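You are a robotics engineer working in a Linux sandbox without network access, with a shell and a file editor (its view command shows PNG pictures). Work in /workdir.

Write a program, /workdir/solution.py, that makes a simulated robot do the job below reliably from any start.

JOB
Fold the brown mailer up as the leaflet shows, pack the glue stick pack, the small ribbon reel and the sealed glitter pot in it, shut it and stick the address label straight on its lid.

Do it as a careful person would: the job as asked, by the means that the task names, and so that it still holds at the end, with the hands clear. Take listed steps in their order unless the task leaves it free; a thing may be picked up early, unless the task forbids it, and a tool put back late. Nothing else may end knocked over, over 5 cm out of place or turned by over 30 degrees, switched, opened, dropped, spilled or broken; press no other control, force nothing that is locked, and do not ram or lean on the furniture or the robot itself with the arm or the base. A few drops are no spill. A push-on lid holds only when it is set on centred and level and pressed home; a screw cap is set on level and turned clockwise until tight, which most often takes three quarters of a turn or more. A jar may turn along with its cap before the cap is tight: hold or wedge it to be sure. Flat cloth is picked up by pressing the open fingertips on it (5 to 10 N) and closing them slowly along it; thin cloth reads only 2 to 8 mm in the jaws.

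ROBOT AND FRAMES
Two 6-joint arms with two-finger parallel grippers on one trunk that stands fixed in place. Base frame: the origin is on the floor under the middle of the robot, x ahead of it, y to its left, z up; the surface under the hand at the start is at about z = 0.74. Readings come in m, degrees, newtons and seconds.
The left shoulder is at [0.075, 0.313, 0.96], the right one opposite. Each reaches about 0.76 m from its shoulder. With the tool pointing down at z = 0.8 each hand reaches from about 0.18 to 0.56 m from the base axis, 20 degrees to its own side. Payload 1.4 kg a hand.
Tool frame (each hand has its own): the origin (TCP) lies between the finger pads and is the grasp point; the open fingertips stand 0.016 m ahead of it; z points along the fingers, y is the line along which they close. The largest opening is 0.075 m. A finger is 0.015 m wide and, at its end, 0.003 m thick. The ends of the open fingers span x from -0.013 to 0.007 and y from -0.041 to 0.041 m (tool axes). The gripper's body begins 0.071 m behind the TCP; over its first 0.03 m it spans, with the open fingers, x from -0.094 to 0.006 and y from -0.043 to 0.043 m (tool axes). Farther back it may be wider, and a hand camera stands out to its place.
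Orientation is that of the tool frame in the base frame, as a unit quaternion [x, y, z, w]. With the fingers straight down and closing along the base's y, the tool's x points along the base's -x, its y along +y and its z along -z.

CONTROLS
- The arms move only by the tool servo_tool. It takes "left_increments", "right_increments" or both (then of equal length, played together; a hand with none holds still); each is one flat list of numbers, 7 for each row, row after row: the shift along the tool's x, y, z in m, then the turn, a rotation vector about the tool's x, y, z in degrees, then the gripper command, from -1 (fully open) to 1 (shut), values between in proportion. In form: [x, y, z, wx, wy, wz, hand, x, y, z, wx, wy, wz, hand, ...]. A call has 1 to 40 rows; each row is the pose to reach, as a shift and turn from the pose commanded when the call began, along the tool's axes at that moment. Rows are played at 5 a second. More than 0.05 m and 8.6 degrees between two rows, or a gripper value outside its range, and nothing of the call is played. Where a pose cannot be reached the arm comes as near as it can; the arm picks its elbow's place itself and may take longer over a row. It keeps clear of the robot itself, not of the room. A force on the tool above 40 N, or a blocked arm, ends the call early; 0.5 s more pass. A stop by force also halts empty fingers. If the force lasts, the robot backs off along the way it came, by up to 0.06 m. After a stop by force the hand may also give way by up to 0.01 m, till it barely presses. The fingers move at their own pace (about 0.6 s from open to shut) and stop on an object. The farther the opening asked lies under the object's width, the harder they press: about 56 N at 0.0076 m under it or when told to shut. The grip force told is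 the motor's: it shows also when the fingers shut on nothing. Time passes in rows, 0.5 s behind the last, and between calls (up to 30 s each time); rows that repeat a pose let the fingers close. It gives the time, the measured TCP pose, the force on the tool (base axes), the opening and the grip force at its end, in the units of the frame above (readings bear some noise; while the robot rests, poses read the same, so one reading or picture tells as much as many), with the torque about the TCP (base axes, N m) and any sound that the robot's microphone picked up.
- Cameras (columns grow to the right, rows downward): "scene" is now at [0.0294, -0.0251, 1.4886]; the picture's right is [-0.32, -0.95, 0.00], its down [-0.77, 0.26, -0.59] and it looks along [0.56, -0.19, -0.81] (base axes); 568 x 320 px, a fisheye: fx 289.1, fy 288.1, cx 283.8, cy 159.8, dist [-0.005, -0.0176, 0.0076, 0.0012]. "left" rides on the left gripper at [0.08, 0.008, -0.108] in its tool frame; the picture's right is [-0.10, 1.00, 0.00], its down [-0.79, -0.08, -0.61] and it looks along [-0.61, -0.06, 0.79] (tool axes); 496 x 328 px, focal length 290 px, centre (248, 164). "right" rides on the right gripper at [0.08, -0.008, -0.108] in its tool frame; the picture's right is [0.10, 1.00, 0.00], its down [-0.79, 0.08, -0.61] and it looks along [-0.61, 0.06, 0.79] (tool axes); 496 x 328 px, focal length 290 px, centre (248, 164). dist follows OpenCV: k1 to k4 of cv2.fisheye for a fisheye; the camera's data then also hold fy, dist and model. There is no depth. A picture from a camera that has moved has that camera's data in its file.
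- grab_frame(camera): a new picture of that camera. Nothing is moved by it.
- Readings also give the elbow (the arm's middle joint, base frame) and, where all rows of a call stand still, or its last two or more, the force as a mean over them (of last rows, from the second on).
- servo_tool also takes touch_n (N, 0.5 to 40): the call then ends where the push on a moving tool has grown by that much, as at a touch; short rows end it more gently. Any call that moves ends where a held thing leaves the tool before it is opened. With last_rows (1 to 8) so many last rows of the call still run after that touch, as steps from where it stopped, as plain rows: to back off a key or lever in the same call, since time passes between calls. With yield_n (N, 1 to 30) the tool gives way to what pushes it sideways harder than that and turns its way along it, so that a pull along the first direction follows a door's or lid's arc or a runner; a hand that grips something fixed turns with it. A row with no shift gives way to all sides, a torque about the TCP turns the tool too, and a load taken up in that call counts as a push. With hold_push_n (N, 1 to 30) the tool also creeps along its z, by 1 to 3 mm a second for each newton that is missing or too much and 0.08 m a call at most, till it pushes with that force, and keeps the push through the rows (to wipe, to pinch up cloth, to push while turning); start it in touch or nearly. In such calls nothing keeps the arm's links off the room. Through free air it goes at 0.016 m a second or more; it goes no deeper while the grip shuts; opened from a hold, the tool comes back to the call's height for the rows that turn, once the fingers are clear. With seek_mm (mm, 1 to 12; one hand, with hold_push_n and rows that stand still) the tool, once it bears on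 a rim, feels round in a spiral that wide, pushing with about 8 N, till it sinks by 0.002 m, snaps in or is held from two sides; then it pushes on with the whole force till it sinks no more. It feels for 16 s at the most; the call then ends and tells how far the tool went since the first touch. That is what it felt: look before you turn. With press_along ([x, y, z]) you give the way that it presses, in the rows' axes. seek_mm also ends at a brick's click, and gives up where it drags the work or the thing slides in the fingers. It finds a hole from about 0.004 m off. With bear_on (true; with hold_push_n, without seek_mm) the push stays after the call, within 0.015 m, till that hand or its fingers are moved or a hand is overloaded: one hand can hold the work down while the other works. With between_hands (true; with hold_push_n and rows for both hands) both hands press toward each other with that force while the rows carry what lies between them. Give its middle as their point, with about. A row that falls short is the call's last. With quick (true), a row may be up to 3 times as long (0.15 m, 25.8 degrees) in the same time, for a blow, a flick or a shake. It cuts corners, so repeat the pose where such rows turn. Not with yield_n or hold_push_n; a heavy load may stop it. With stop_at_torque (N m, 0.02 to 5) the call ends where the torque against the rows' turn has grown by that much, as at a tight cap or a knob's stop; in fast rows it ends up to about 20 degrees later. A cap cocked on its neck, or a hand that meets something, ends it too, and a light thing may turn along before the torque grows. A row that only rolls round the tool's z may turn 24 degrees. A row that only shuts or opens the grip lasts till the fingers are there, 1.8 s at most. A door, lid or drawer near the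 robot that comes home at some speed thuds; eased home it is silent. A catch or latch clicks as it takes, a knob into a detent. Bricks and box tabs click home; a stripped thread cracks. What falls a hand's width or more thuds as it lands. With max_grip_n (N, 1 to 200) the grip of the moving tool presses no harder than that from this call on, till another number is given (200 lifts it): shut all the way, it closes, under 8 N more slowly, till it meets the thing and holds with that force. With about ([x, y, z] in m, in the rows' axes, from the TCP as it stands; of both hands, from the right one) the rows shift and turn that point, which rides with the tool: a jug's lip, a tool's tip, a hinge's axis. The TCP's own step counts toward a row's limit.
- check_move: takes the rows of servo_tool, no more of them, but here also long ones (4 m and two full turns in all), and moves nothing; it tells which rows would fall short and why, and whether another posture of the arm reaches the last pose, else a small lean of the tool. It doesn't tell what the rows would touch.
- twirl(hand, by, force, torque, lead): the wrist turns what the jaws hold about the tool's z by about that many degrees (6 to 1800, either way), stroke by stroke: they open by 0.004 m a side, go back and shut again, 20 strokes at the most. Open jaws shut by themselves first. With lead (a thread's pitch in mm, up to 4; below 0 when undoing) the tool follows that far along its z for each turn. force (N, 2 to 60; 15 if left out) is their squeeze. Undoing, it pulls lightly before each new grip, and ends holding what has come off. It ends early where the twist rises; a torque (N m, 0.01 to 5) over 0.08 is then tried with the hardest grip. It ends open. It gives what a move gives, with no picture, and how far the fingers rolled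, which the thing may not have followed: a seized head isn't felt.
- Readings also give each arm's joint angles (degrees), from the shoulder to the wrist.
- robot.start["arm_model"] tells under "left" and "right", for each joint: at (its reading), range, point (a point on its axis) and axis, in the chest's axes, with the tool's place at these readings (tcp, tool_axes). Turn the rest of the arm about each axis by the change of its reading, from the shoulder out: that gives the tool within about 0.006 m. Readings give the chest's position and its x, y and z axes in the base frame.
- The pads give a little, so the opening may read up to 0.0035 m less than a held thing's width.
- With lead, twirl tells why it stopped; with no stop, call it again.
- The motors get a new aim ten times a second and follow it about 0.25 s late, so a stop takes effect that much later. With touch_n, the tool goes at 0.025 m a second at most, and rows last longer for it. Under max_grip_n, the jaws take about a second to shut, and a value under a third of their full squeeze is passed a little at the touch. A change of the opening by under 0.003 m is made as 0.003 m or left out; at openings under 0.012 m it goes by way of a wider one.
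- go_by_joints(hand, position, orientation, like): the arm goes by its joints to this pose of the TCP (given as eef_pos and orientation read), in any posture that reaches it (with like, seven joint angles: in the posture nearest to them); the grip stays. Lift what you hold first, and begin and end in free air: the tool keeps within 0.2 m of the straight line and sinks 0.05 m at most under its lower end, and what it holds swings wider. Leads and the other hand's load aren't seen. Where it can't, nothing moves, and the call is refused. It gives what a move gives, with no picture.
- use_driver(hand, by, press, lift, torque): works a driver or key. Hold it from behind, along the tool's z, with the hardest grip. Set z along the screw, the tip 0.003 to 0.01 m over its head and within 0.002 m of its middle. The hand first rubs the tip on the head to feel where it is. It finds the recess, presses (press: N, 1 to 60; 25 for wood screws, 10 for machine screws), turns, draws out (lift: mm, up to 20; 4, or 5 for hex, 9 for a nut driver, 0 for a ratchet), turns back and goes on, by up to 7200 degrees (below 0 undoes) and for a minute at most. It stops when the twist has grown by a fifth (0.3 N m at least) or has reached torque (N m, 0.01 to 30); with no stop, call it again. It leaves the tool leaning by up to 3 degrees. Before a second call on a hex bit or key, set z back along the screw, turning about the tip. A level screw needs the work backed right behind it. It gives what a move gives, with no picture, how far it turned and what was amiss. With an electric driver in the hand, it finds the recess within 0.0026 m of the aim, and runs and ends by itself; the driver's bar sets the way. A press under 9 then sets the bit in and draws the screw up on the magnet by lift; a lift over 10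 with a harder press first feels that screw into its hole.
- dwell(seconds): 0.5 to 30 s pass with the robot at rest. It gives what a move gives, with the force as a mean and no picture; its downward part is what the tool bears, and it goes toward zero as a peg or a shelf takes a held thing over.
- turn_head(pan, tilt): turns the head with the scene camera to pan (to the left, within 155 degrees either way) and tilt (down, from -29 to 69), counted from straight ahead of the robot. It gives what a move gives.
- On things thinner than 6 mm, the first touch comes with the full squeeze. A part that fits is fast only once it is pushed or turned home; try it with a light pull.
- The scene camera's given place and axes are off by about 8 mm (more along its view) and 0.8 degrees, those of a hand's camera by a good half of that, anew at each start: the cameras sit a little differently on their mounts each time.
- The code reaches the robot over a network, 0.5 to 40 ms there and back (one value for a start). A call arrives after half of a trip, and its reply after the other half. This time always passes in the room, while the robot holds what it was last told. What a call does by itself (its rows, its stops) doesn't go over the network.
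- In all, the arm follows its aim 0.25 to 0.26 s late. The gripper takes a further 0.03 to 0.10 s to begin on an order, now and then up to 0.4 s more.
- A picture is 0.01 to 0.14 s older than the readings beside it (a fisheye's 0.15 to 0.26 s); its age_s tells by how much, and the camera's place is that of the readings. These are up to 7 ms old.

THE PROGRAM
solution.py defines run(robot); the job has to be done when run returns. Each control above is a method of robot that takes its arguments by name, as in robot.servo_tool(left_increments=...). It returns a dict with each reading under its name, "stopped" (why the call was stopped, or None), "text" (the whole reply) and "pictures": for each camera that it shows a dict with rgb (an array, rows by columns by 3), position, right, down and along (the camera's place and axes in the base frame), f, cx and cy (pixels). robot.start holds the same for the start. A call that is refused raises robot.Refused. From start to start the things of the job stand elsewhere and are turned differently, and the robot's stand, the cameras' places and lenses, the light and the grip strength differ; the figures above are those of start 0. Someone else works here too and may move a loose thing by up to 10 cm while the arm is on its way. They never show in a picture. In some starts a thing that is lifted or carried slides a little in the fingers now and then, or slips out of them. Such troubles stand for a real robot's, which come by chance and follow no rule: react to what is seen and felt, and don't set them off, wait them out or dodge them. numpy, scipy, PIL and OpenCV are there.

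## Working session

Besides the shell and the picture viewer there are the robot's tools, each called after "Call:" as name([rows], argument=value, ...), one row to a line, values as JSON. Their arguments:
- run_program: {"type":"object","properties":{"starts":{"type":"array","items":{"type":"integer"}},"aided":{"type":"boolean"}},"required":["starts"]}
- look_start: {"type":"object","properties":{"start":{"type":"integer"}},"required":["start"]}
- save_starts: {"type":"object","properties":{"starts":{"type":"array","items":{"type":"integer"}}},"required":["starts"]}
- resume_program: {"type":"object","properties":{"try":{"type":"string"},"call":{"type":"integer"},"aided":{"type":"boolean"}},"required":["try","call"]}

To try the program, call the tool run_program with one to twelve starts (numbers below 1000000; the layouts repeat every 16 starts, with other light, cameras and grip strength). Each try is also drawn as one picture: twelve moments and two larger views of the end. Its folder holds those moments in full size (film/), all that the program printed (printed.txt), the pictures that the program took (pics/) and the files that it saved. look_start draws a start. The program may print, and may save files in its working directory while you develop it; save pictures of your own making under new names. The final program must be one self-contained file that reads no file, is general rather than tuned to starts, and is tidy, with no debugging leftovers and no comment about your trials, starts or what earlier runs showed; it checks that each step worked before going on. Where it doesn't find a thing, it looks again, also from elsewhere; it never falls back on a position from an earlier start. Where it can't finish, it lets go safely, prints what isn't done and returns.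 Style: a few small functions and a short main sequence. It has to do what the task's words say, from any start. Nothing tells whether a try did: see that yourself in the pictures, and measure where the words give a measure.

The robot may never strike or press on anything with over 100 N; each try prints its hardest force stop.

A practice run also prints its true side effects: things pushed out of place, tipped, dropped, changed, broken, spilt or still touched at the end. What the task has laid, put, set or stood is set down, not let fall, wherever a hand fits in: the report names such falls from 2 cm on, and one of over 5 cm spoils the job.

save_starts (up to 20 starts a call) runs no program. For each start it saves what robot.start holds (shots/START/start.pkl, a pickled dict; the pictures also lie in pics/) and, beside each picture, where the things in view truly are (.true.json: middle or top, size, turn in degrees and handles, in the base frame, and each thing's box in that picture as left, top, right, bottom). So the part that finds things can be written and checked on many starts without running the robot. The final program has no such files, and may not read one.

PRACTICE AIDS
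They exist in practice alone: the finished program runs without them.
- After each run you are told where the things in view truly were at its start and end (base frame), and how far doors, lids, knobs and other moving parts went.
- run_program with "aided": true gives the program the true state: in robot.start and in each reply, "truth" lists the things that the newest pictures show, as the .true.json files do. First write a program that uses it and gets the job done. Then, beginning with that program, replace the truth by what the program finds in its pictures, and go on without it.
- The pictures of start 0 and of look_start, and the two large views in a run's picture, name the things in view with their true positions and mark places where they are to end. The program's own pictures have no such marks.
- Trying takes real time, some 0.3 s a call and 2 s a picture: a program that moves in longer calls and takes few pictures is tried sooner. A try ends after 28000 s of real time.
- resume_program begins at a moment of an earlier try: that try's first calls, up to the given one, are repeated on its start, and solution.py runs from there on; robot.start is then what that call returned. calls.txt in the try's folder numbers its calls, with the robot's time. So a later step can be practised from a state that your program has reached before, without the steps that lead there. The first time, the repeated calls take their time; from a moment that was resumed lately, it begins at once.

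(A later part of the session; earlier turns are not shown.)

```bash
cd /workdir && cat src/50_rig.py src/60_shift.py
```

```text
# ---------------------------------------------------------------- moving and looking

OPEN = 0.075
FRICTION = np.array([.2, .25, .25, .2, .3, .2])  # degrees by which each joint trails its command
FLEX = 0.00025                                   # metres per newton by which the links bend, unseen by the readings
Way = namedtuple('Way', 'tip R opening force step', defaults=(0., np.zeros(3), 0.04))


def raised(way, height):
    return Way(way.tip + height * Z, way.R, way.opening)


def backed(way, distance):
    return Way(way.tip - distance * way.R[:, 2], way.R, way.opening)


def touching(point, R, toward=-Z, force=0 * Z, step=0.015):
    """The way that puts the shut fingers' foremost corner, toward a direction, on this point."""
    x, y, _ = np.tanh(R.T @ toward / 0.1)
    return Way(point - R @ [0.0075 * x - 0.0025, 0.003 * y, 0], R, 0., force, step)


def leg(hand, start, end, count):
    """Poses from one set of joint angles to another, with the fingertips on a straight line if that is in reach."""
    poses = [forward(hand, q)[:2] for q in np.linspace(start, end, count + 1)]
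    straight = [(tip, R) for tip, (_, R) in zip(np.linspace(poses[0][0], poses[-1][0], count + 1), poses)]
    return straight if all(joints(hand, *pose)[1] > 1 for pose in straight[1:-1]) else poses


def too_far(poses, step):
    return any(np.linalg.norm(b[0] - a[0]) > step or np.linalg.norm(spin_between(a[1], b[1])) > 8 for a, b in zip(poses, poses[1:]))


class Rig:
    """The robot, moved in true coordinates, and what its pictures have told."""

    def __init__(self, robot):
        self.robot, self.reply, self.known, self.clicks, self.head = robot, robot.start, Estimate(), 0, (0, 0)
        self.lag = {hand: np.zeros(6) for hand in SIDE}
        self.aim = {hand: joints(hand, *self.read(hand))[0] for hand in SIDE}

    def read(self, hand):
        R = Rotation.from_quat(self.reply[f'{hand}_orientation']).as_matrix()
        return np.array(self.reply[f'{hand}_eef_pos']) + TIP * R[:, 2], R

    def pose(self, hand):
        return as_it_is(hand, self.known.state[ARM[hand]], *self.read(hand))[:2]

    def width(self, hand):
        return self.reply[f'{hand}_grip_width']

    def command(self, hand, way):
        return command_for(hand, self.known.state[ARM[hand]], way.tip + FLEX * way.force, way.R, way.force)

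    def reaches(self, hand, ways, margin=3):
        return all(self.command(hand, way)[1] > margin for way in ways)

    def ease(self, hand, ways):
        """How well these ways are in reach: the degrees left to the joints or the millimetres to the stand, up to 20."""
        return min(20, *(min(self.command(hand, way)[1], 1000 * gap_to_stand(hand, *way[:3]) - 15) for way in ways))

    def settle(self, *hands):
        """Take the commanded pose from the readings, of hands that rest in free air."""
        for hand in hands:
            self.aim[hand] = joints(hand, *self.read(hand))[0] + self.lag[hand]

    def move(self, paths, **options):
        """Take one hand or both through equally many ways."""
        if not all(self.reaches(hand, ways, 0) for hand, ways in paths.items()):
            raise Trouble('a pose is out of reach')
        rows = {hand: [(*forward(hand, self.aim[hand])[:2], None)] for hand in paths}
        for ways in zip(*paths.values()):
            legs = {}
            for hand, way in zip(paths, ways):
                q = self.command(hand, way)[0]
                self.lag[hand] = np.clip(q - self.aim[hand] + 2 * self.lag[hand], -FRICTION, FRICTION)
                legs[hand], self.aim[hand] = (self.aim[hand], q + self.lag[hand]), q + self.lag[hand]
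            count = 1
            while any(too_far(leg(hand, *legs[hand], count), way.step) for hand, way in zip(paths, ways)):
                count += 1
            for hand, way in zip(paths, ways):
                rows[hand] += [(*pose, way.opening) for pose in leg(hand, *legs[hand], count)[1:]]
        for first in range(0, max(map(len, rows.values())) - 1, 40):
            self.play({hand: rows[hand][first:first + 41] for hand in paths}, options)

    def play(self, rows, options):
        increments = {}
        for hand, ((tip0, R0, _), *rest) in rows.items():
            increments[f'{hand}_increments'] = [
                float(value) for tip, R, opening in rest for value in
                (*(R0.T @ (tip - TIP * R[:, 2] - tip0) + TIP * Z), *spin_between(R0, R), 1 - 2 * opening / OPEN)]
        try:
            self.reply = self.robot.servo_tool(**increments, **options)
        except self.robot.Refused as refusal:
            self.settle(*rows)
            raise Trouble(f'a move was refused: {refusal}')
        self.clicks += 'click' in self.reply['text']
        if self.reply['stopped'] or 'out of reach' in self.reply['text']:
            self.lag = {hand: np.zeros(6) for hand in SIDE}
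            self.settle(*SIDE)
            why = self.reply['stopped'] or 'out of reach'
            raise (Slip if 'left the tool' in why else Trouble)(f'a move ended early: {why}')

    def arrive(self, paths):
        """A move that ends in free air."""
        self.move(paths)
        self.settle(*paths)

    def grip(self, hand, opening, **options):
        """Open or shut the jaws where they are. Tells how far they stay apart."""
        pose = forward(hand, self.aim[hand])[:2]
        self.play({hand: [(*pose, opening)] * 2}, options)
        return self.width(hand)

    def wait(self, seconds):
        self.reply = self.robot.dwell(seconds=seconds)

    def turn_head(self, pan, tilt):
        if np.abs(np.subtract(self.head, (pan, tilt))).max() > 1:
            self.reply, self.head = self.robot.turn_head(pan=float(pan), tilt=float(tilt)), (pan, tilt)
            self.wait(0.5)

    def view(self, camera):
        self.reply = {**self.reply, **self.robot.grab_frame(camera=camera)}
        return make_view(camera, self.reply['pictures'][camera], {hand: self.read(hand) for hand in SIDE},
                         {hand: self.width(hand) for hand in SIDE})

    def look(self, camera):
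        return self.known.take_in(self.view(camera))

    def spot(self, camera, thing, near, reach, tilt=0):
        return sight(self.known.state, self.view(camera), thing, np.asarray(near), reach, tilt)

    def mailer(self, hand='right'):
        return Place(self.known.pose, -SIDE[hand])


class Place:
    """The mailer's axes on the table; with u mirrored, the left hand can do as the right one does."""

    def __init__(self, pose, mirror=1):
        self.origin, self.axes = np.array([*pose[:2], TABLE]), spin(pose[2] * Z) * [mirror, 1, 1]
        self.u, self.v = self.axes.T[:2]

    def at(self, u, v, w=0.):
        return self.origin + self.axes @ [u, v, w]

    def tool(self, lean_u, lean_v, camera):
        """A tool that leans toward +u and +v, with its camera toward a bearing counted from u."""
        return frame(-self.axes @ np.r_[np.tan(np.radians([lean_u, lean_v])), 1], self.axes @ [cosd(camera), sind(camera), 0])


def between(x, xs, rows):
    """Rows of numbers, given at the places xs, interpolated at x."""
    return np.array([np.interp(x, xs, column) for column in np.transpose(rows)])


def from_shoulder(hand, point, lean, sideways=0, roll=0):
    """A tool at this point that leans toward its shoulder and sideways; at no roll its camera is on the shoulder's side."""
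    back = shoulder(hand) - point
    return Place([0, 0, np.degrees(np.arctan2(back[1], back[0]))]).tool(lean, sideways * SIDE[hand], roll * SIDE[hand])


def come_down(rig, ways, height=0.09):
    """Bring hands to just above these ways."""
    rig.arrive({hand: [raised(way, height), raised(way, 0.012)] for hand, way in ways.items()})


def press(rig, hand, way, newtons):
    pressing = way._replace(force=-newtons * Z, step=0.012)
    rig.move({hand: [way._replace(step=0.004), pressing]})
    return pressing


def insist(rig, hand, ways, hold=None):
    """Go through these ways even if card that gives way between the jaws is taken for a slip."""
    for way in ways:
        paths = {hand: [way]}
        for _ in range(3):
            try:
                rig.move(paths)
                break
            except Slip:
                paths.update({OTHER[hand]: [hold]} if hold else {})


def let_go(rig, ways, height=0.09):
    rig.arrive({hand: [way._replace(force=0 * Z, step=0.02), raised(way, height)] for hand, way in ways.items()})


def park(rig, *hands, wide=False):
    """Lift these hands and take them to their own sides."""
    paths = {}
    for hand in hands:
        tip, R = rig.pose(hand)
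        spot = np.array([0.22, 0.52 * SIDE[hand], 0.95] if wide else [0.25, 0.3 * SIDE[hand], 0.93])
        lifted = Way(tip + max(0, 0.87 - tip[2]) * Z, R, min(OPEN, rig.width(hand)))
        parked = Way(spot, from_shoulder(hand, spot, 0, 0, 45 if wide else 0), lifted.opening)
        paths[hand] = [lifted if rig.reaches(hand, [lifted]) else parked, parked]
    rig.arrive(paths)


def find_mailer(rig, yaws):
    """Search the table for the mailer, turned to one of these yaws."""
    for pan, tilt in (0, 62), (-12, 58), (12, 58):
        rig.turn_head(pan, tilt)
        view = rig.view('scene')
        for _ in range(2):
            rig.known.reset(POSE, search_pose(rig.known.state, view, yaws)[POSE], (0.008, 0.008, 3))
        if rig.known.take_in(view):
            return view
    raise Trouble('the mailer is not to be seen')


def locate(rig, spread=(0.006, 0.006, 3)):
    """Fit the mailer anew in the scene camera's picture; search for it if it has been moved."""
    rig.known.doubt(POSE, spread)
    if not rig.look('scene'):
        park(rig, *SIDE)
        find_mailer(rig, rig.known.pose[2] + np.arange(-60, 61, 5))
    return rig.mailer()


def viewing_way(rig, hand, target, lean, sideways, roll):
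    """A way from which the hand's camera sees the target, drawn toward the shoulder till it is in reach."""
    for nearer in np.arange(0, 0.3, 0.02):
        point = target + nearer * unit((shoulder(hand) - target) * [1, 1, 0])
        R = from_shoulder(hand, point, lean, sideways, roll)
        ray = R @ unit(np.array([-0.35, 0, 1]))
        way = Way(point + 0.1 * Z - 0.06 * ray * [1, 1, 0] / max(0.5, -ray[2]), R, OPEN)
        if rig.reaches(hand, [way], 8):
            return way
    raise Trouble('the mailer is out of reach')


def calibrate(rig, hand):
    """Learn the arm's errors from pictures of the flat blank in several postures."""
    views = []
    for posture in (10, 0, 0), (30, 0, 95), (20, 30, 60), (20, -25, -60), (35, 0, -95):
        rig.arrive({hand: [viewing_way(rig, hand, rig.mailer().at(0, 0.04), *posture)]})
        views.append(rig.view(hand))
        if not rig.known.take_in(views[-1]):
            park(rig, hand)
            locate(rig)
    rig.known.take_in_fingertips(views)
    park(rig, hand)


# ---------------------------------------------------------------- sliding the blank about

class Room:
    """Where the table is free, from a picture of it with the flat blank."""
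    CELL, CORNER = 0.004, np.array([0.1, -0.6])

    def __init__(self, state, view):
        cells = np.stack(np.meshgrid(np.arange(190), np.arange(300), indexing='ij'), -1) * self.CELL + self.CORNER
        table, camera, mailer = np.dstack([cells, np.full(cells.shape[:2], TABLE)]), true_camera(state, view)[0], Place(state[POSE])
        pixels = project(view.picture, camera, table)
        light = np.log(np.nan_to_num(sample(view.light, pixels)) + 10)
        tint = np.nan_to_num(sample(view.brown / (view.light + 10), pixels))
        hidden = cv2.dilate(np.uint8(panel_at((table - mailer.origin) @ mailer.axes) >= 0), np.ones((7, 7))) > 0
        hidden |= behind_arms(state, view, camera[0], table.reshape(-1, 3)).reshape(hidden.shape)
        middle = ~hidden & (np.linalg.norm(cells - [0.45, -0.05], axis=2) < 0.25)
        plain = (np.abs(tint - np.median(tint[middle])) < 0.1) & (np.abs(light - np.median(light[middle])) < 0.5)
        plain &= np.hypot(*np.gradient(cv2.GaussianBlur(light, (0, 0), 0.7))) < 0.05
        on_table = (plain & ~hidden)[:, 75:225].sum(1) > 0.4 * (~hidden)[:, 75:225].sum(1)
        first = min(60, np.convolve(on_table, np.ones(6), 'valid').argmax())
        taken = ~plain & ~hidden
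        taken[:first + 4] = False
        taken = cv2.morphologyEx(np.uint8(taken), cv2.MORPH_OPEN, np.ones((2, 2)))
        self.edge = self.CORNER[0] + first * self.CELL
        self.distance = cv2.distanceTransform(1 - taken, cv2.DIST_L2, 5) * self.CELL

    def clearance(self, points):
        cell = np.int32(np.clip((points[..., :2] - self.CORNER) / self.CELL + 0.5, 0, np.array(self.distance.shape) - 1))
        return self.distance[cell[..., 0], cell[..., 1]]

    def place_for(self, outline, yaw, wish):
        """The pose nearest to the one wished at which these points (u, v) are clear of other things."""
        places = np.array([(x, y) for x in np.arange(max(0.33, self.edge + 0.06), 0.46, 0.01) for y in np.arange(-0.25, 0.2, 0.01)])
        lack = np.maximum(0, 0.02 - self.clearance(places[:, None] + outline @ spin(yaw * Z)[:2, :2].T))
        return np.r_[places[np.argmin(np.linalg.norm(places - wish, axis=1) + 20 * lack.mean(1) + 5 * lack.max(1))], yaw]


OUTER = np.flatnonzero(np.all([panel_at(RIM_POINT + 0.02 * RIM_OUT @ spin(a * Z)) < 0 for a in (-50, 0, 50)], axis=0))
CENTRE = np.r_[np.argwhere(PANEL_MAP >= 0).mean(0)[::-1] / 1000 - 0.3, 0]
DRAG_RADIUS = 0.115  # the mean distance of the blank's friction from its centre


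def strokes():
    """Pushes on the flat blank: the rim point, the pole about which the blank then turns, and the turn."""
    found = []
    for k in OUTER[::2]:
        for push in -RIM_OUT[k] @ np.array([spin(a * Z) for a in (-10, 0, 10)]):
            lever = np.cross(RIM_POINT[k] - CENTRE, push)[2] + 1e-6
            pole = CENTRE + np.cross(Z, push) * DRAG_RADIUS ** 2 / lever
            reach = np.linalg.norm(RIM_POINT[k] - pole) * np.sign(lever)
            found += [(k, pole, np.degrees(length / reach)) for length in (0.025, 0.05, 0.08, 0.12, 0.17, 0.23)
                      if length < 0.09 + abs(lever)]
    return found


def pivoted(pose, pole, turn):
    return np.r_[(Place(pose).at(*pole) - spin((pose[2] + turn) * Z) @ pole)[:2], pose[2] + turn]


def misses(poses, goal):
    """How far poses are from the goal, with a degree of yaw counted as 1.5 mm."""
    centres = [p[..., 0] + 1j * (p[..., 1] + CENTRE[1] * np.exp(1j * np.radians(p[..., 2]))) for p in (poses, goal)]
    return np.hypot(np.abs(centres[0] - centres[1]), 0.0015 * wrap(poses[..., 2] - goal[2]))


def followed(poses, changes):
    """Poses after changes that are given in their own axes."""
    shift = (changes[..., 0] + 1j * changes[..., 1]) * np.exp(1j * np.radians(poses[..., 2]))
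    return poses + np.stack(np.broadcast_arrays(shift.real, shift.imag, changes[..., 2]), -1)


def pushing_ways(rig, room, poses, k):
    """A hand and its fingertip's ways along the table that push this rim point through the poses."""
    clear = [room.clearance(RIM_POINT[OUTER] @ Place(pose).axes.T + Place(pose).origin).min() for pose in poses]
    spots = [(poses[0], 0.014)] + [(pose, 0.004) for pose in poses]
    tips = np.array([Place(pose).at(*(RIM_POINT[k] + gap * RIM_OUT[k])[:2]) for pose, gap in spots])
    pushes = unit(np.gradient(tips, axis=0))
    if min(clear) < min(0.008, clear[0]) or room.clearance(tips).min() < 0.03 or tips[:, 0].min() < max(room.edge + 0.015, 0.25):
        return None
    for lean in 0, 15, 30, 40:
        for hand in sorted(SIDE, key=lambda hand: -SIDE[hand] * tips[0, 1]):
            ways = [touching(tip, from_shoulder(hand, tip, lean, 0, 90), force=0.7 * push - 1.5 * Z, step=0.006) for tip, push in zip(tips, pushes)]
            if all(way.R[:, 2] @ push > -0.1 for way, push in zip(ways, pushes)) and rig.reaches(hand, [*ways, raised(ways[0], 0.09)], 5):
                return hand, ways


def turn_flat_blank(rig, room, goal):
    """Push the blank by its rim till it lies near the goal, each time by the best first of two strokes."""
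    pushes = strokes()
    changes = np.array([pivoted(np.zeros(3), pole, turn) for _, pole, turn in pushes])
    for _ in range(10):
        pose = rig.known.pose
        if misses(pose, goal) < 0.025:
            return
        ends = followed(pose, changes)
        later = misses(followed(ends[:, None], changes[::5]), goal).min(1)
        for best in np.argsort(0.4 * misses(ends, goal) + np.minimum(misses(ends, goal), later + 0.01)):
            k, pole, turn = pushes[best]
            plan = pushing_ways(rig, room, [pivoted(pose, pole, part) for part in np.linspace(0, turn, 7)], k)
            if plan:
                break
        else:
            break
        hand, ways = plan
        come_down(rig, {hand: ways[0]})
        rig.move({hand: [ways[0]._replace(force=0 * Z, step=0.004), *ways]})
        let_go(rig, {hand: ways[-1]})
        park(rig, hand)
        rig.known.reset(POSE, ends[best], (0.01, 0.01, 5))
        locate(rig)
    if misses(rig.known.pose, goal) > 0.05:
        raise Trouble('the blank could not be turned')
```

```bash
cd /workdir && cat src/70_fold.py src/75_sides.py src/80_lid.py src/85_pack.py
```

```text
# ---------------------------------------------------------------- bending creases

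class Hinge:
    """A point of a crease, with the directions of its panel when flat and when folded square."""

    def __init__(self, rig, crease, at=0., angles=None):
        panel, known = PANELS[crease], rig.known
        R, t, _ = fold(known.pose, [(angles or {}).get(name, known.angle(name)) for name in CREASES])
        R, t = R[NAMES.index(panel.parent)], t[NAMES.index(panel.parent)]
        self.point = R @ (panel.crease + at * np.abs(np.cross(panel.way, Z))) + t
        self.flat, self.square = R @ panel.way, R @ Z
        self.crease, self.length = crease, np.ptp(panel.outline @ np.cross(panel.way, Z))

    def along(self, angle):
        return cosd(angle) * self.flat + sind(angle) * self.square

    def push(self, angle, radius, R, effort=1., gap=0., opening=0.):
        """The way in which a fingertip holds the panel at this angle from its outer side; of open fingers, the rear one."""
        normal = self.along(angle + 90)
        force = effort * CREASE_STIFFNESS * self.length * (0.45 * angle + 5.5) / radius * normal
        way = touching(self.point + radius * self.along(angle) - (HALF_CARD + gap) * normal, R, normal, force)
        return way._replace(tip=way.tip - (opening / 2 + 0.003 * (opening > 0)) * self.outer(R), opening=opening)

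    def outer(self, R):
        return R[:, 1] * np.sign(R[:, 1] @ self.flat)


CREASE_STIFFNESS = 0.0367  # N m per degree of spring-back and metre of crease
LEANING = 76               # the back wall rests at this angle till the side walls are rolled
KEPT = 0.6                 # the part of a bend that stays after it has been held


def bear(rig, hand, way, direction):
    """Push on along a direction till the soft arm has truly come to this way."""
    extra = 0.
    for _ in range(3):
        lack = (way.tip + FLEX * way.force - rig.pose(hand)[0]) @ direction
        if abs(lack) < 0.0015:
            break
        extra = np.clip(extra + 1.2 * lack, -0.025, 0.025)
        rig.move({hand: [way._replace(tip=way.tip + extra * direction)]})


def edge_way(hinge, R, opening, radius, angle, height=0., force=0 * Z, step=0.012):
    """The way that puts the outer finger's pad at a panel's edge."""
    return Way(hinge.point + radius * hinge.along(angle) + (height - HALF_CARD) * Z - opening / 2 * hinge.outer(R), R, opening, force, step)


def lift_edge(rig, hand, hinge, R, opening, radius, newtons, top):
    """Press a pad against the edge of a panel that lies flat, and lead it up along its arc by friction."""
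    way = lambda *args, **options: edge_way(hinge, R, opening, *args, **options)
    rig.move({hand: [way(radius + 0.012, 0, -0.005, step=0.004)]})
    floor = (rig.pose(hand)[0] - way(radius, 0).tip)[2]
    lifted = lambda angle, lift: way(radius, angle, floor, lift * hinge.along(angle + 90) - newtons * hinge.along(angle))
    ways = [way(radius + 0.012, 0, floor), way(radius - 0.004, 0, floor - 0.001, step=0.004), lifted(0, -1)]
    rig.move({hand: ways + [lifted(angle, 0.27 * newtons * min(1, angle / 20)) for angle in range(10, top + 1, 10)]})
    for lift in 0.32, 0.36, 0.4, 0.45:
        out = rig.pose(hand)[0] - way(0, 0, floor).tip
        if out[2] > radius * sind(top - 10):
            break
        rig.move({hand: [lifted(top, lift * newtons)]})
    return floor


def ease_edge(rig, hand, hinge, R, opening, radius, newtons, top, floor):
    """Let a lifted edge spring back, and take the pad off it."""
    angles = np.linspace(top, KEPT * top, 4)
    ways = [edge_way(hinge, R, opening, radius, a, floor, part * (2 * hinge.along(a + 90) - newtons * hinge.along(a)))
            for a, part in zip(angles, (1, 0.7, 0.4, 0))]
    off = edge_way(hinge, R, opening, radius + 0.015, angles[-1])
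    rig.arrive({hand: [*ways[1:], off, raised(off, 0.03)]})


def start_back_wall(rig, front_hand, near):
    """Hold the back wall down and lift the blank's front edge, which leaves the lid standing off the table."""
    mailer, lid_hand, camera = rig.mailer(), OTHER[front_hand], 90 - 90 * near
    hinge = Hinge(rig, 'back', 0.03 * near)
    hinge.flat = -hinge.flat
    hold, R = touching(mailer.at(0.03 * near, 0.085, 0.003), mailer.tool(0, 30, camera)), mailer.tool(0, -6, camera)
    come_down(rig, {lid_hand: hold, front_hand: edge_way(hinge, R, 0.03, 0.168, 0)})
    press(rig, lid_hand, hold, 18)
    floor = lift_edge(rig, front_hand, hinge, R, 0.03, 0.156, 8, 60)
    rig.wait(6)
    ease_edge(rig, front_hand, hinge, R, 0.03, 0.156, 8, 60, floor)
    let_go(rig, {lid_hand: hold})
    rig.known.expect('back', 30, 8)


def bend(rig, hand, hinge, way, start, top, seconds=10):
    """Lead a panel along these ways to the top angle, hold it there, and let it spring back."""
    rig.move({hand: [way(angle, effort=min(1, (angle - start + 5) / 25)) for angle in np.linspace(start, top, 12)]})
    bear(rig, hand, way(top), hinge.along(top + 90))
    rig.wait(seconds)
    ways = [way(top - (1 - KEPT) * top * part, effort=1 - part) for part in np.linspace(0.2, 1, 5)]
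    ways.append(way(KEPT * top, effort=0, gap=0.015))
    rig.arrive({hand: [*ways, backed(ways[-1], 0.07)]})
    rig.known.expect(hinge.crease, KEPT * top, 6)


def bend_back_wall(rig, front_hand, near, top):
    """Hold the base and push the back wall over from behind."""
    mailer, lid_hand, camera = rig.mailer(), OTHER[front_hand], 90 - 90 * near
    hinge, now = Hinge(rig, 'back'), rig.known.angle('back')

    def way(angle, effort=1., gap=0.):
        radius = np.interp(angle, (45, 70, 90, 110, 135), (0.18, 0.115, 0.09, 0.07, 0.056))
        R = mailer.tool(0, np.interp(angle, (38, 58, 112), (40, 62, 10)), camera)
        push = hinge.push(angle, radius, R, effort * np.interp(angle, (138, 148), (1, 1.7)), gap)
        return push._replace(force=push.force - np.interp(angle, (130, 145), (0.35, 0.1)) * np.linalg.norm(push.force) * hinge.along(angle))

    first = way(now, effort=0, gap=0.023)
    rig.arrive({lid_hand: [backed(first, 0.12), backed(first, 0.04), first]})
    bend(rig, lid_hand, hinge, way, now, top)
    rig.known.expect('lid', 0, 4)


def start_front_wall(rig, front_hand, near):
    """Put a finger under the front wall while the base stands off the table, press the base down and lift the wall a little."""
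    mailer, lid_hand, camera = rig.mailer(), OTHER[front_hand], 90 - 90 * near
    hinge, R = Hinge(rig, 'front', 0.03 * near), mailer.tool(0, -55, camera)
    hold = touching(mailer.at(0.03 * near, 0.01, 0.003), mailer.tool(0, 25, camera))
    way = lambda angle, **options: hinge.push(angle, 0.04, R, **options)
    first = way(14, effort=0)
    rig.arrive({front_hand: [backed(first, 0.12), backed(first, 0.06), first], lid_hand: [raised(hold, 0.09), raised(hold, 0.05), raised(hold, 0.03)]})
    press(rig, lid_hand, hold, 18)
    bend(rig, front_hand, hinge, way, 14, 38, 1)
    let_go(rig, {lid_hand: hold})


def carry(rig, goal):
    """Take the mailer by its standing flap and slide it to the goal."""
    start, back = rig.known.pose, rig.known.angle('back')
    places = [Place(pose) for pose in np.linspace(start, [*goal[:2], start[2] + wrap(goal[2] - start[2])], 7)]
    ways = [Way(place.at(0, 0.0515 + 0.177 * cosd(back), 0.177), place.tool(38, 0, 0), step=0.015) for place in places]
    first, last = ways[0]._replace(opening=OPEN), ways[-1]._replace(opening=0.04)
    rig.arrive({'right': [backed(first, 0.05), first]})
    if rig.grip('right', 0) < 0.001:
        raise Trouble('the flap was missed')
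    rig.move({'right': [way._replace(tip=way.tip + 0.004 * Z) for way in ways] + ways[-1:]})
    rig.grip('right', last.opening)
    rig.arrive({'right': [backed(last, 0.05)]})
    rig.known.reset(POSE, goal, (0.006, 0.006, 4))
    park(rig, 'right')


def nudge(rig, hand, hinge, radius, R, end):
    """Push a wall to an angle at which the friction of its crease will keep it."""
    start = rig.known.angle(hinge.crease)
    sense = np.sign(end - start)

    def way(angle, gap=0., moment=0.):
        normal = sense * hinge.along(angle + 90)
        return touching(hinge.point + radius * hinge.along(angle) - (HALF_CARD + gap) * normal, R, normal, moment / radius * normal)

    first, last = way(start, 0.024), way(end, 0, 0.12)
    rig.arrive({hand: [backed(first, 0.06), first]})
    rig.move({hand: [way(start), last]})
    rig.arrive({hand: [first, backed(first, 0.06)]})
    rig.known.expect(hinge.crease, end, 3)


def lean_lid(rig):
    hold = hold_base(rig, 'left', 12)
    nudge(rig, 'right', Hinge(rig, 'back', 0.05), 0.13, rig.mailer().tool(42, -30, 0), LEANING)
    let_go(rig, {'left': hold})


def bend_front_wall(rig, top):
    """Hold the base and push the front wall over with the pad of an open hand."""
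    mailer, hinge, now = rig.mailer(), Hinge(rig, 'front', 0.065), rig.known.angle('front')
    hold = touching(mailer.at(0.082, 0.022, 0.003), mailer.tool(35, -3, 179))

    def way(angle, **options):
        push = hinge.push(angle, 0.042, mailer.tool(-32, -28, 180), opening=np.interp(angle, (40, 110), (0.05, 0.02)), **options)
        return push._replace(tip=push.tip + 0.011 * (hinge.along(angle) - hinge.along(max(angle, 62))))

    first = way(now, effort=0)
    first = first._replace(tip=first.tip + 0.012 * hinge.flat)
    outside = hold._replace(tip=hold.tip + 0.04 * mailer.u - 0.02 * mailer.v + 0.06 * Z)
    rig.arrive({'right': [raised(outside, 0.05), outside, raised(hold, 0.012)], 'left': [raised(first, h) for h in (0.1, 0.05, 0.02)]})
    press(rig, 'right', hold, 20)
    rig.move({'left': [first._replace(step=0.004)]})
    bend(rig, 'left', hinge, way, now, top)
    rig.arrive({'right': [hold._replace(step=0.02), outside, raised(outside, 0.05)]})


def hold_base(rig, hand, newtons=18):
    """Press the middle of the base down, from the hand's own side."""
    mailer = rig.mailer(hand)
    hold = touching(mailer.at(0.02, 0.005, 0.003), mailer.tool(35, -20, -10))
    come_down(rig, {hand: hold})
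    return press(rig, hand, hold, newtons)


def bend_ear(rig, hand, wall, top=148):
    """Push an ear round its crease, low down so that its wall isn't bent back."""
    mailer, ear = rig.mailer(hand), f'{hand} {wall} ear'
    hinge, now = Hinge(rig, ear, 0.061 if wall == 'back' else -0.061), rig.known.angle(ear)
    tools = ((35, 0, 260), (30, -33, 207)) if wall == 'back' else ((16, -20, 220), (31, 4, 210))

    def way(angle, effort=1., gap=0.):
        push = hinge.push(angle, 0.036, mailer.tool(*between(angle, (-25, 140), tools)), 0.65 * effort, gap)
        return push._replace(force=push.force - effort * (angle > 90) * Z)

    first = way(now, effort=0, gap=0.016)
    rig.arrive({hand: [backed(first, 0.1), backed(first, 0.04), first]})
    bend(rig, hand, hinge, way, now, top)


def square_walls(rig):
    """Push the back and front walls upright against their ears, with the base held."""
    mailer = rig.mailer()
    beside = Way(mailer.at(0.17, 0.02, 0.16), mailer.tool(40, 0, 0))
    rig.arrive({'right': [beside]})
    nudge(rig, 'right', Hinge(rig, 'back', 0.108), 0.112, beside.R, 97)
    rig.arrive({'right': [beside]})
    nudge(rig, 'right', Hinge(rig, 'front', 0.068), 0.044, mailer.tool(30, -14, 0), 96)
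    for wall in 'front', 'back':
        rig.known.expect(wall, 89, 2)


# ---------------------------------------------------------------- rolling the side walls

def jaws(mailer, inner, outer, push=(0, 0), v=-11, forward=29):
    """The way that puts the two fingertips at these places (u, w, in mm) and pushes with this force (u, w)."""
    (u, w), (du, dw) = np.add(inner, outer) / 2000, np.subtract(outer, inner)
    return Way(mailer.at(u, v / 1000, w), mailer.tool(np.degrees(np.arctan2(-dw, du)), -forward, 270), np.hypot(du, dw) / 1000,
               push[0] * mailer.u + push[1] * Z, 0.01)


def start_side(rig, hand):
    """Hold a side wall down and tip the mailer toward it by the front wall, which leaves the side standing off the table."""
    mailer, lifter, hinge = rig.mailer(hand), OTHER[hand], Hinge(rig, f'{hand} outer')
    hold = touching(mailer.at(0.13, -0.025, 0.003), mailer.tool(25, -32, 270))
    turns = [spin(angle * np.cross(Z, mailer.u)) for angle in np.linspace(0, 40, 6)]
    for lean in 40, 47, 54:
        tip, R = mailer.at(-0.045, -0.0515, 0.033), mailer.tool(-lean, 0, 180)
        ways = [Way(hinge.point + turn @ (tip - hinge.point), turn @ R, step=0.015) for turn in turns]
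        if rig.reaches(lifter, ways):
            break
    beside = ways[0]._replace(opening=0.035)
    rig.arrive({hand: [raised(hold, 0.09), raised(hold, 0.012)], lifter: [raised(beside, 0.07), beside]})
    press(rig, hand, hold, 15)
    if rig.grip(lifter, 0) < 0.001:
        raise Trouble('the front wall was missed')
    rig.move({lifter: [way._replace(force=Z) for way in ways]})
    rig.wait(10)
    rig.move({lifter: ways[:2:-1]})
    let_go(rig, {hand: hold})
    rig.move({lifter: ways[2::-1]})
    rig.grip(lifter, beside.opening)
    let_go(rig, {lifter: beside}, 0.07)
    rig.known.expect(hinge.crease, 23, 5)


def raise_side(rig, hand):
    """Put a pad under the edge of the side wall and lift it nearly upright."""
    mailer, hinge = rig.mailer(hand), Hinge(rig, f'{hand} outer', -0.02)

    def way(angle, lean, opening, newtons=1.5):
        R, normal = mailer.tool(lean, -20, 270), hinge.along(angle + 90)
        pad = hinge.point + 0.092 * hinge.along(angle) - (HALF_CARD + 0.0165 * np.tan(np.radians(max(0, 90 - lean - angle)))) * normal
        return Way(pad - opening / 2 * hinge.outer(R), R, opening, newtons * normal, 0.012)

    come_down(rig, {hand: Way(mailer.at(0.176, -0.02, 0.012), mailer.tool(8, -20, 270), 0.06)})
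    rig.move({hand: [way(22, 22, 0.06, 0), way(30, 32, 0.055), way(45, 35, 0.045), way(60, 25, 0.035), way(78, 5, 0.03), way(60, 25, 0.03, 0.5)]})


def crease_top(rig, hand):
    """Take the inner wall up to the outer one between the jaws, and bend the stiff crease there alone."""
    mailer, hinge = rig.mailer(hand), Hinge(rig, f'{hand} outer', -0.024)

    def way(outer, top, depth, opening=0., newtons=0.):
        tip = hinge.point + 0.053 * hinge.along(outer) + depth * hinge.along(outer + top)
        return Way(tip, mailer.tool(90 - outer - top, -20, 270), opening, newtons * hinge.along(outer + 90), 0.01)

    rig.move({hand: [way(42, 4, 0.03, 0.03), way(42, 2, 0.0025, 0.03)]})
    if rig.grip(hand, 0) < 0.001:
        raise Trouble('the side wall was missed')
    for outer, top, n in (34, 20, -1.5), (24, 45, -2.5), (14, 78, -2.5):
        rig.move({hand: [way(outer, top, 0.003, 0, n)]})
    rig.move({hand: [way(40, 42, 0.003)]})
    rig.grip(hand, 0.025)
    rig.arrive({hand: [way(40, 42, 0.07, 0.025)]})


def roll_side(rig, hand, hold):
    """Lead the inner wall over the ears and down, till its foot is between the jaws."""
    way = lambda *args: jaws(rig.mailer(hand), *args)
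    first = way((165, 72), (174, 68))
    rig.arrive({hand: [raised(first, 0.045), first]})
    rig.move({hand: [way((135, 74), (153, 66)), way((108, 80), (135, 66), (-1, -0.5)), way((84, 68), (132, 32), (-1, -2))]})
    insist(rig, hand, [way((68, 70), (107, 36), (-2, -2)), way((54, 68), (91, 38), (-3, -2)), way((49, 52), (91, 30), (-1, -4)),
                       way((49, 30), (91, 22), (0, -3.5)), way((49, 14), (91, 14), (0, -2))], hold)


def seat_tab(rig, hand, hold):
    """Pinch the inner wall's foot to the outer wall, then draw it down so that its tab enters the slot. Tells where the wall stands."""
    mailer, clicks = rig.mailer(hand), rig.clicks
    way = lambda *args: jaws(mailer, *args)
    for push in (6, -7), (7, -9), (5, -11):
        shut, drawn = way((81, 15), (91, 15))._replace(opening=0.), way((81, 13), (97, 13), push)
        insist(rig, hand, [way((60, 14), (91, 14)), shut], hold)
        wall = (rig.pose(hand)[0] - mailer.origin) @ mailer.u - 0.001
        insist(rig, hand, [drawn._replace(opening=0.), drawn, way((77, 11), (93, 11))], hold)
        if rig.clicks > clicks:
            break
    last = way((72, 11), (98, 11))
    rig.grip(hand, last.opening)
    rig.arrive({hand: [backed(last, 0.075)]})
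    return wall


def click_tab(rig, hand, wall):
    mailer = rig.mailer(hand)
    top = touching(mailer.at(wall - 0.001, -0.005, 0.058), mailer.tool(0, -29, 270))
    rig.arrive({hand: [raised(top, 0.025), raised(top, 0.012)]})
    press(rig, hand, top, 9)
    let_go(rig, {hand: top}, 0.04)


# ---------------------------------------------------------------- the lid

def hold_middle(rig, hand):
    """Press the base down between the folded wings."""
    mailer = rig.mailer(hand)
    hold = touching(mailer.at(0.003, 0.012, 0.003), mailer.tool(25, -25, 0))
    rig.arrive({hand: [backed(hold, 0.16), backed(hold, 0.07), raised(hold, 0.012)]})
    return press(rig, hand, hold, 18)


def bend_wing(rig, hand, hold):
    """Push a wing round with one finger and pinch it flat against the lid."""
    mailer, hinge = rig.mailer(hand), Hinge(rig, f'{hand} wing', 0.15)

    def way(angle, opening, effort=0., gap=0., radius=0.035):
        push = hinge.push(angle, radius, R, effort, gap)
        return push._replace(tip=push.tip + opening / 2 * R[:, 1] * np.sign(R[:, 1] @ mailer.v), opening=opening, step=0.015)

    for turn in 0, 5, 10:
        R = mailer.tool(45, -0.7 * turn, 180 + 1.4 * turn)
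        if rig.reaches(hand, [way(0, 0.05), way(170, 0.)], 6):
            break
    first = way(0, 0.045, gap=0.016)
    rig.arrive({hand: [backed(first, 0.09), first]})
    rig.move({hand: [way(0, 0.045), way(20, 0.045, 2), way(40, 0.045, 1.5, 0, 0.042)]})
    bear(rig, hand, way(40, 0.045, 1.5, 0, 0.042), -mailer.v)
    rig.move({hand: [way(70, 0.05, 0.9), way(95, 0.05, 0.8)]})
    insist(rig, hand, [way(120, 0.04, 0.4), way(145, 0.028), way(165, 0.014), way(168, 0.)], hold)
    last = way(85, 0.05, gap=0.012)
    insist(rig, hand, [way(145, 0.03), way(115, 0.045), last], hold)
    rig.arrive({hand: [backed(last, 0.08)]})
    rig.known.expect(hinge.crease, 89, 5)


def hold_wall(rig, hand, newtons):
    """Press on the top of a side wall, clear of the lid."""
    mailer = rig.mailer(hand)
    hold = touching(mailer.at(0.087, -0.02, 0.057), mailer.tool(32, -10, 270))
    rig.arrive({hand: [backed(hold, 0.08), raised(hold, 0.012)]})
    return press(rig, hand, hold, newtons)


def tilted(mailer, forward):
    """A tool that closes along v and leans to its own side, turned forward about the lid's crease."""
    return spin(forward * np.cross(mailer.v, Z)) @ mailer.tool(34, 0, 0)


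def bend_flap(rig, hand):
    """Take the tuck flap between the jaws and turn it forward, while the lid leans back to make room for the arm."""
    def way(lid, flap, effort=0., opening=0.):
        hinge = Hinge(rig, 'flap', 0, {'lid': lid})
        return Way(hinge.point + 0.012 * hinge.along(flap), tilted(rig.mailer(hand), lid + flap), opening, -4 * effort * hinge.square, 0.015)

    first, last = way(0, 0, opening=0.04), way(-27, 57, opening=0.03)
    rig.arrive({hand: [backed(first, 0.06), first]})
    if rig.grip(hand, 0) < 0.001:
        raise Trouble('the flap was missed')
    rig.move({hand: [way(0, 20, 0.7), way(-15, 60, 1), way(-42, 100, 1)]})
    rig.wait(10)
    rig.move({hand: [way(-34, 80, 0.5), last._replace(opening=0.)]})
    rig.grip(hand, last.opening)
    rig.arrive({hand: [backed(last, 0.06)]})
    rig.known.expect('lid', -26, 5)
    rig.known.expect('flap', 57, 6)


def astride(rig, lid, flap, closing=0., inward=0., gap=0.):
    """The way that puts one fingertip on the flap and the other on the lid, or level behind it, and turns the lid with a force."""
    hinge = Hinge(rig, 'flap', -0.04, {'lid': lid})
    front = hinge.point + 0.034 * hinge.along(flap) - (HALF_CARD + gap) * hinge.along(flap + 90)
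    across = hinge.point - 0.025 * hinge.flat - HALF_CARD * hinge.square - front
    across[2] = max(0, across[2])
    R = tilted(rig.mailer(), np.degrees(np.arcsin(unit(across)[2])))
    return Way(front + across / 2 - 0.004 * R[:, 2], R, np.linalg.norm(across), closing * hinge.square - inward * hinge.flat, 0.015)


def trace(rig, hand, ways, hold):
    """Go through these ways, each time making up for what the soft arm fell short of the one before."""
    extra = 0 * Z
    for way in ways:
        insist(rig, hand, [way._replace(tip=way.tip + extra)], hold)
        extra = np.clip(extra + 0.7 * (way.tip + FLEX * way.force - rig.pose(hand)[0]), -0.02, 0.02)


def tuck_flap(rig, hold):
    """Lower the lid by its flap, pinch the corner between them, and carry it down till the flap is inside the front wall."""
    way = lambda *args: astride(rig, *args)
    first = way(rig.known.angle('lid'), rig.known.angle('flap'), 0, 0, 0.012)
    first = first._replace(tip=first.tip + 0.015 * rig.mailer().v, opening=0.03)
    rig.arrive({'right': [raised(first, 0.015), first]})
    trace(rig, 'right', [way(8, 72, 0.5, 1), way(22, 85, 0.5, 1.7), way(24, 105, 0, 2.5), way(27, 122, 0.5, 2.5), *(way(lid, 123, 1.5, 2.5) for lid in (40, 52, 62))], hold)
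    insist(rig, 'right', [way(67, 123, 2.5, 2.5), on_lid(rig, 68, 40, 0.033, 4), on_lid(rig, 69, 20, 0.035, 5), on_lid(rig, 72, 8, 0.05, 6)], hold)


def on_lid(rig, lid, forward, opening, newtons):
    """The way in which the rear fingertip presses the lid down at this angle."""
    hinge, R = Hinge(rig, 'flap', -0.04, {'lid': lid}), tilted(rig.mailer(), forward)
    across = R[:, 1] * np.sign(R[:, 1] @ rig.mailer().v)
    return Way(hinge.point - 0.023 * hinge.flat - HALF_CARD * hinge.square - opening / 2 * across - 0.004 * R[:, 2], R, opening, -newtons * Z, 0.012)


def press_lid(rig):
    insist(rig, 'right', [on_lid(rig, 82, 8, 0.05, 8)])
    last = on_lid(rig, 90, 8, 0.05, 13)
    insist(rig, 'right', [last])
    rig.wait(10)
    let_go(rig, {'right': last}, 0.06)


# ---------------------------------------------------------------- packing

BOARD = 0.012
BEDS = {PACK.name: (0.0, 0.028), REEL.name: (-0.026, -0.016), POT.name: (0.034, -0.018)}


def leaning(heading, lean, tilt=0):
    """A tool that leans toward its camera, which points to this heading, and is tilted about that direction."""
    return spin(heading * Z) @ spin(tilt * X) @ Place([0, 0, 0]).tool(lean, 0, 0)


def search(rig, thing, near, reach):
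    """Look for a thing with the scene camera, turned this way and that."""
    for pan, tilt in (0, 62), (25 * np.sign(near[1]), 60), (45 * np.sign(near[1]), 50):
        rig.turn_head(pan, tilt)
        seen = rig.spot('scene', thing, near, reach)
        if seen:
            return seen
    raise Trouble(f'the {thing.name} is not to be seen')


def hovering(thing, way):
    """The way from which the hand's camera sees a thing, clear of the fingers, that is to be taken in this way."""
    return Way(way.tip + way.R @ [0.8 * thing.corners.max() - 0.03, 0, -0.09], way.R, OPEN)


def grasp_of(rig, thing, seen):
    """The way to take an item, and the lean of the tool in it."""
    on_board = seen.centre[2] > TABLE + thing.corners[:, 2].max() + 0.004
    home = np.degrees(np.arctan2(*(shoulder('left') - seen.centre)[1::-1]))
    if thing is PACK:
        tools = [(seen.yaw + turn, lean, tilt, abs(lean - 15) / 3 + abs(tilt) / 2) for turn in (-90, 90) for lean in (0, 15, 30) for tilt in (-15, 0, 15)]
    else:
        tools = [(home + turn, lean, 0, abs(lean - 22) / 2 + abs(turn) / 15) for turn in range(-100, 101, 20) for lean in (12, 22, 32)]
    choices = []
    for heading, lean, tilt, cost in tools:
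        R = leaning(heading, lean, tilt)
        tip = np.r_[seen.centre[:2] + 0.005 * R[:2, 2], TABLE + 0.004 + BOARD * on_board]
        way = Way(tip, R, min(OPEN, np.ptp(thing.corners[:, 0]) + 0.03), step=0.012)
        choices.append((rig.ease('left', [way, hovering(thing, way)]) - cost, way, lean))
    return max(choices, key=lambda choice: choice[0])[1:]


def watch(rig, hand, thing, seen, viewpoint):
    """Look at a thing with a hand's camera till two pictures show it in the same place."""
    height = seen.centre[2]
    for _ in range(5):
        rig.arrive({hand: [viewpoint(seen)]})
        before, seen = seen, rig.spot(hand, thing, [*seen.centre[:2], height], 0.17)
        if not seen:
            raise Trouble(f'the {thing.name} is no longer there')
        if np.linalg.norm((seen.centre - before.centre)[:2]) < 0.004 and (thing is not PACK or abs(sind(seen.yaw - before.yaw)) < 0.1):
            break
    return seen


def pick(rig, thing):
    """Take an item with the left hand. Tells the tool's lean."""
    park(rig, 'left', wide=True)
    seen = search(rig, thing, [0.45, 0.25, TABLE + 0.022], 0.36)
    way, lean = grasp_of(rig, thing, watch(rig, 'left', thing, seen, lambda seen: hovering(thing, grasp_of(rig, thing, seen)[0])))
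    rig.move({'left': [backed(way, 0.04)._replace(step=0.03), way]})
    if not 0.015 < rig.grip('left', 0, max_grip_n=20) < 0.065:
        rig.grip('left', OPEN)
        raise Trouble(f'the {thing.name} was missed')
    rig.arrive({'left': [Way(way.tip + 0.02 * Z, way.R, step=0.015), Way(way.tip + 0.075 * Z, way.R)]})
    return lean


def lay_in(rig, thing, lean):
    """Bring the held item in over the front wall and set it down in its place."""
    mailer, (u, v) = rig.mailer(), BEDS[thing.name]
    R = leaning(rig.known.pose[2] + 180, lean, -18) if thing is PACK else leaning(rig.known.pose[2] + 270, lean)
    way = lambda v, w, opening=0., newtons=0: Way(mailer.at(u, v, w), R, opening, -newtons * Z, 0.04 if v < -0.06 else 0.012 if w > 0.02 else 0.005)
    rig.arrive({'left': [way(-0.08, 0.09), way(min(v, 0.01), 0.075)]})
    rig.view('left')
    rig.move({'left': [way(min(v, 0.01), 0.05), way(v, 0.022), way(v, 0.004, 0, 1.5)]})
    opening = rig.width('left') + 0.009
    rig.grip('left', opening, max_grip_n=200)
    rig.arrive({'left': [way(v, 0.03, opening), way(min(v, 0.01), 0.07, opening), way(-0.08, 0.09, opening)]})
```

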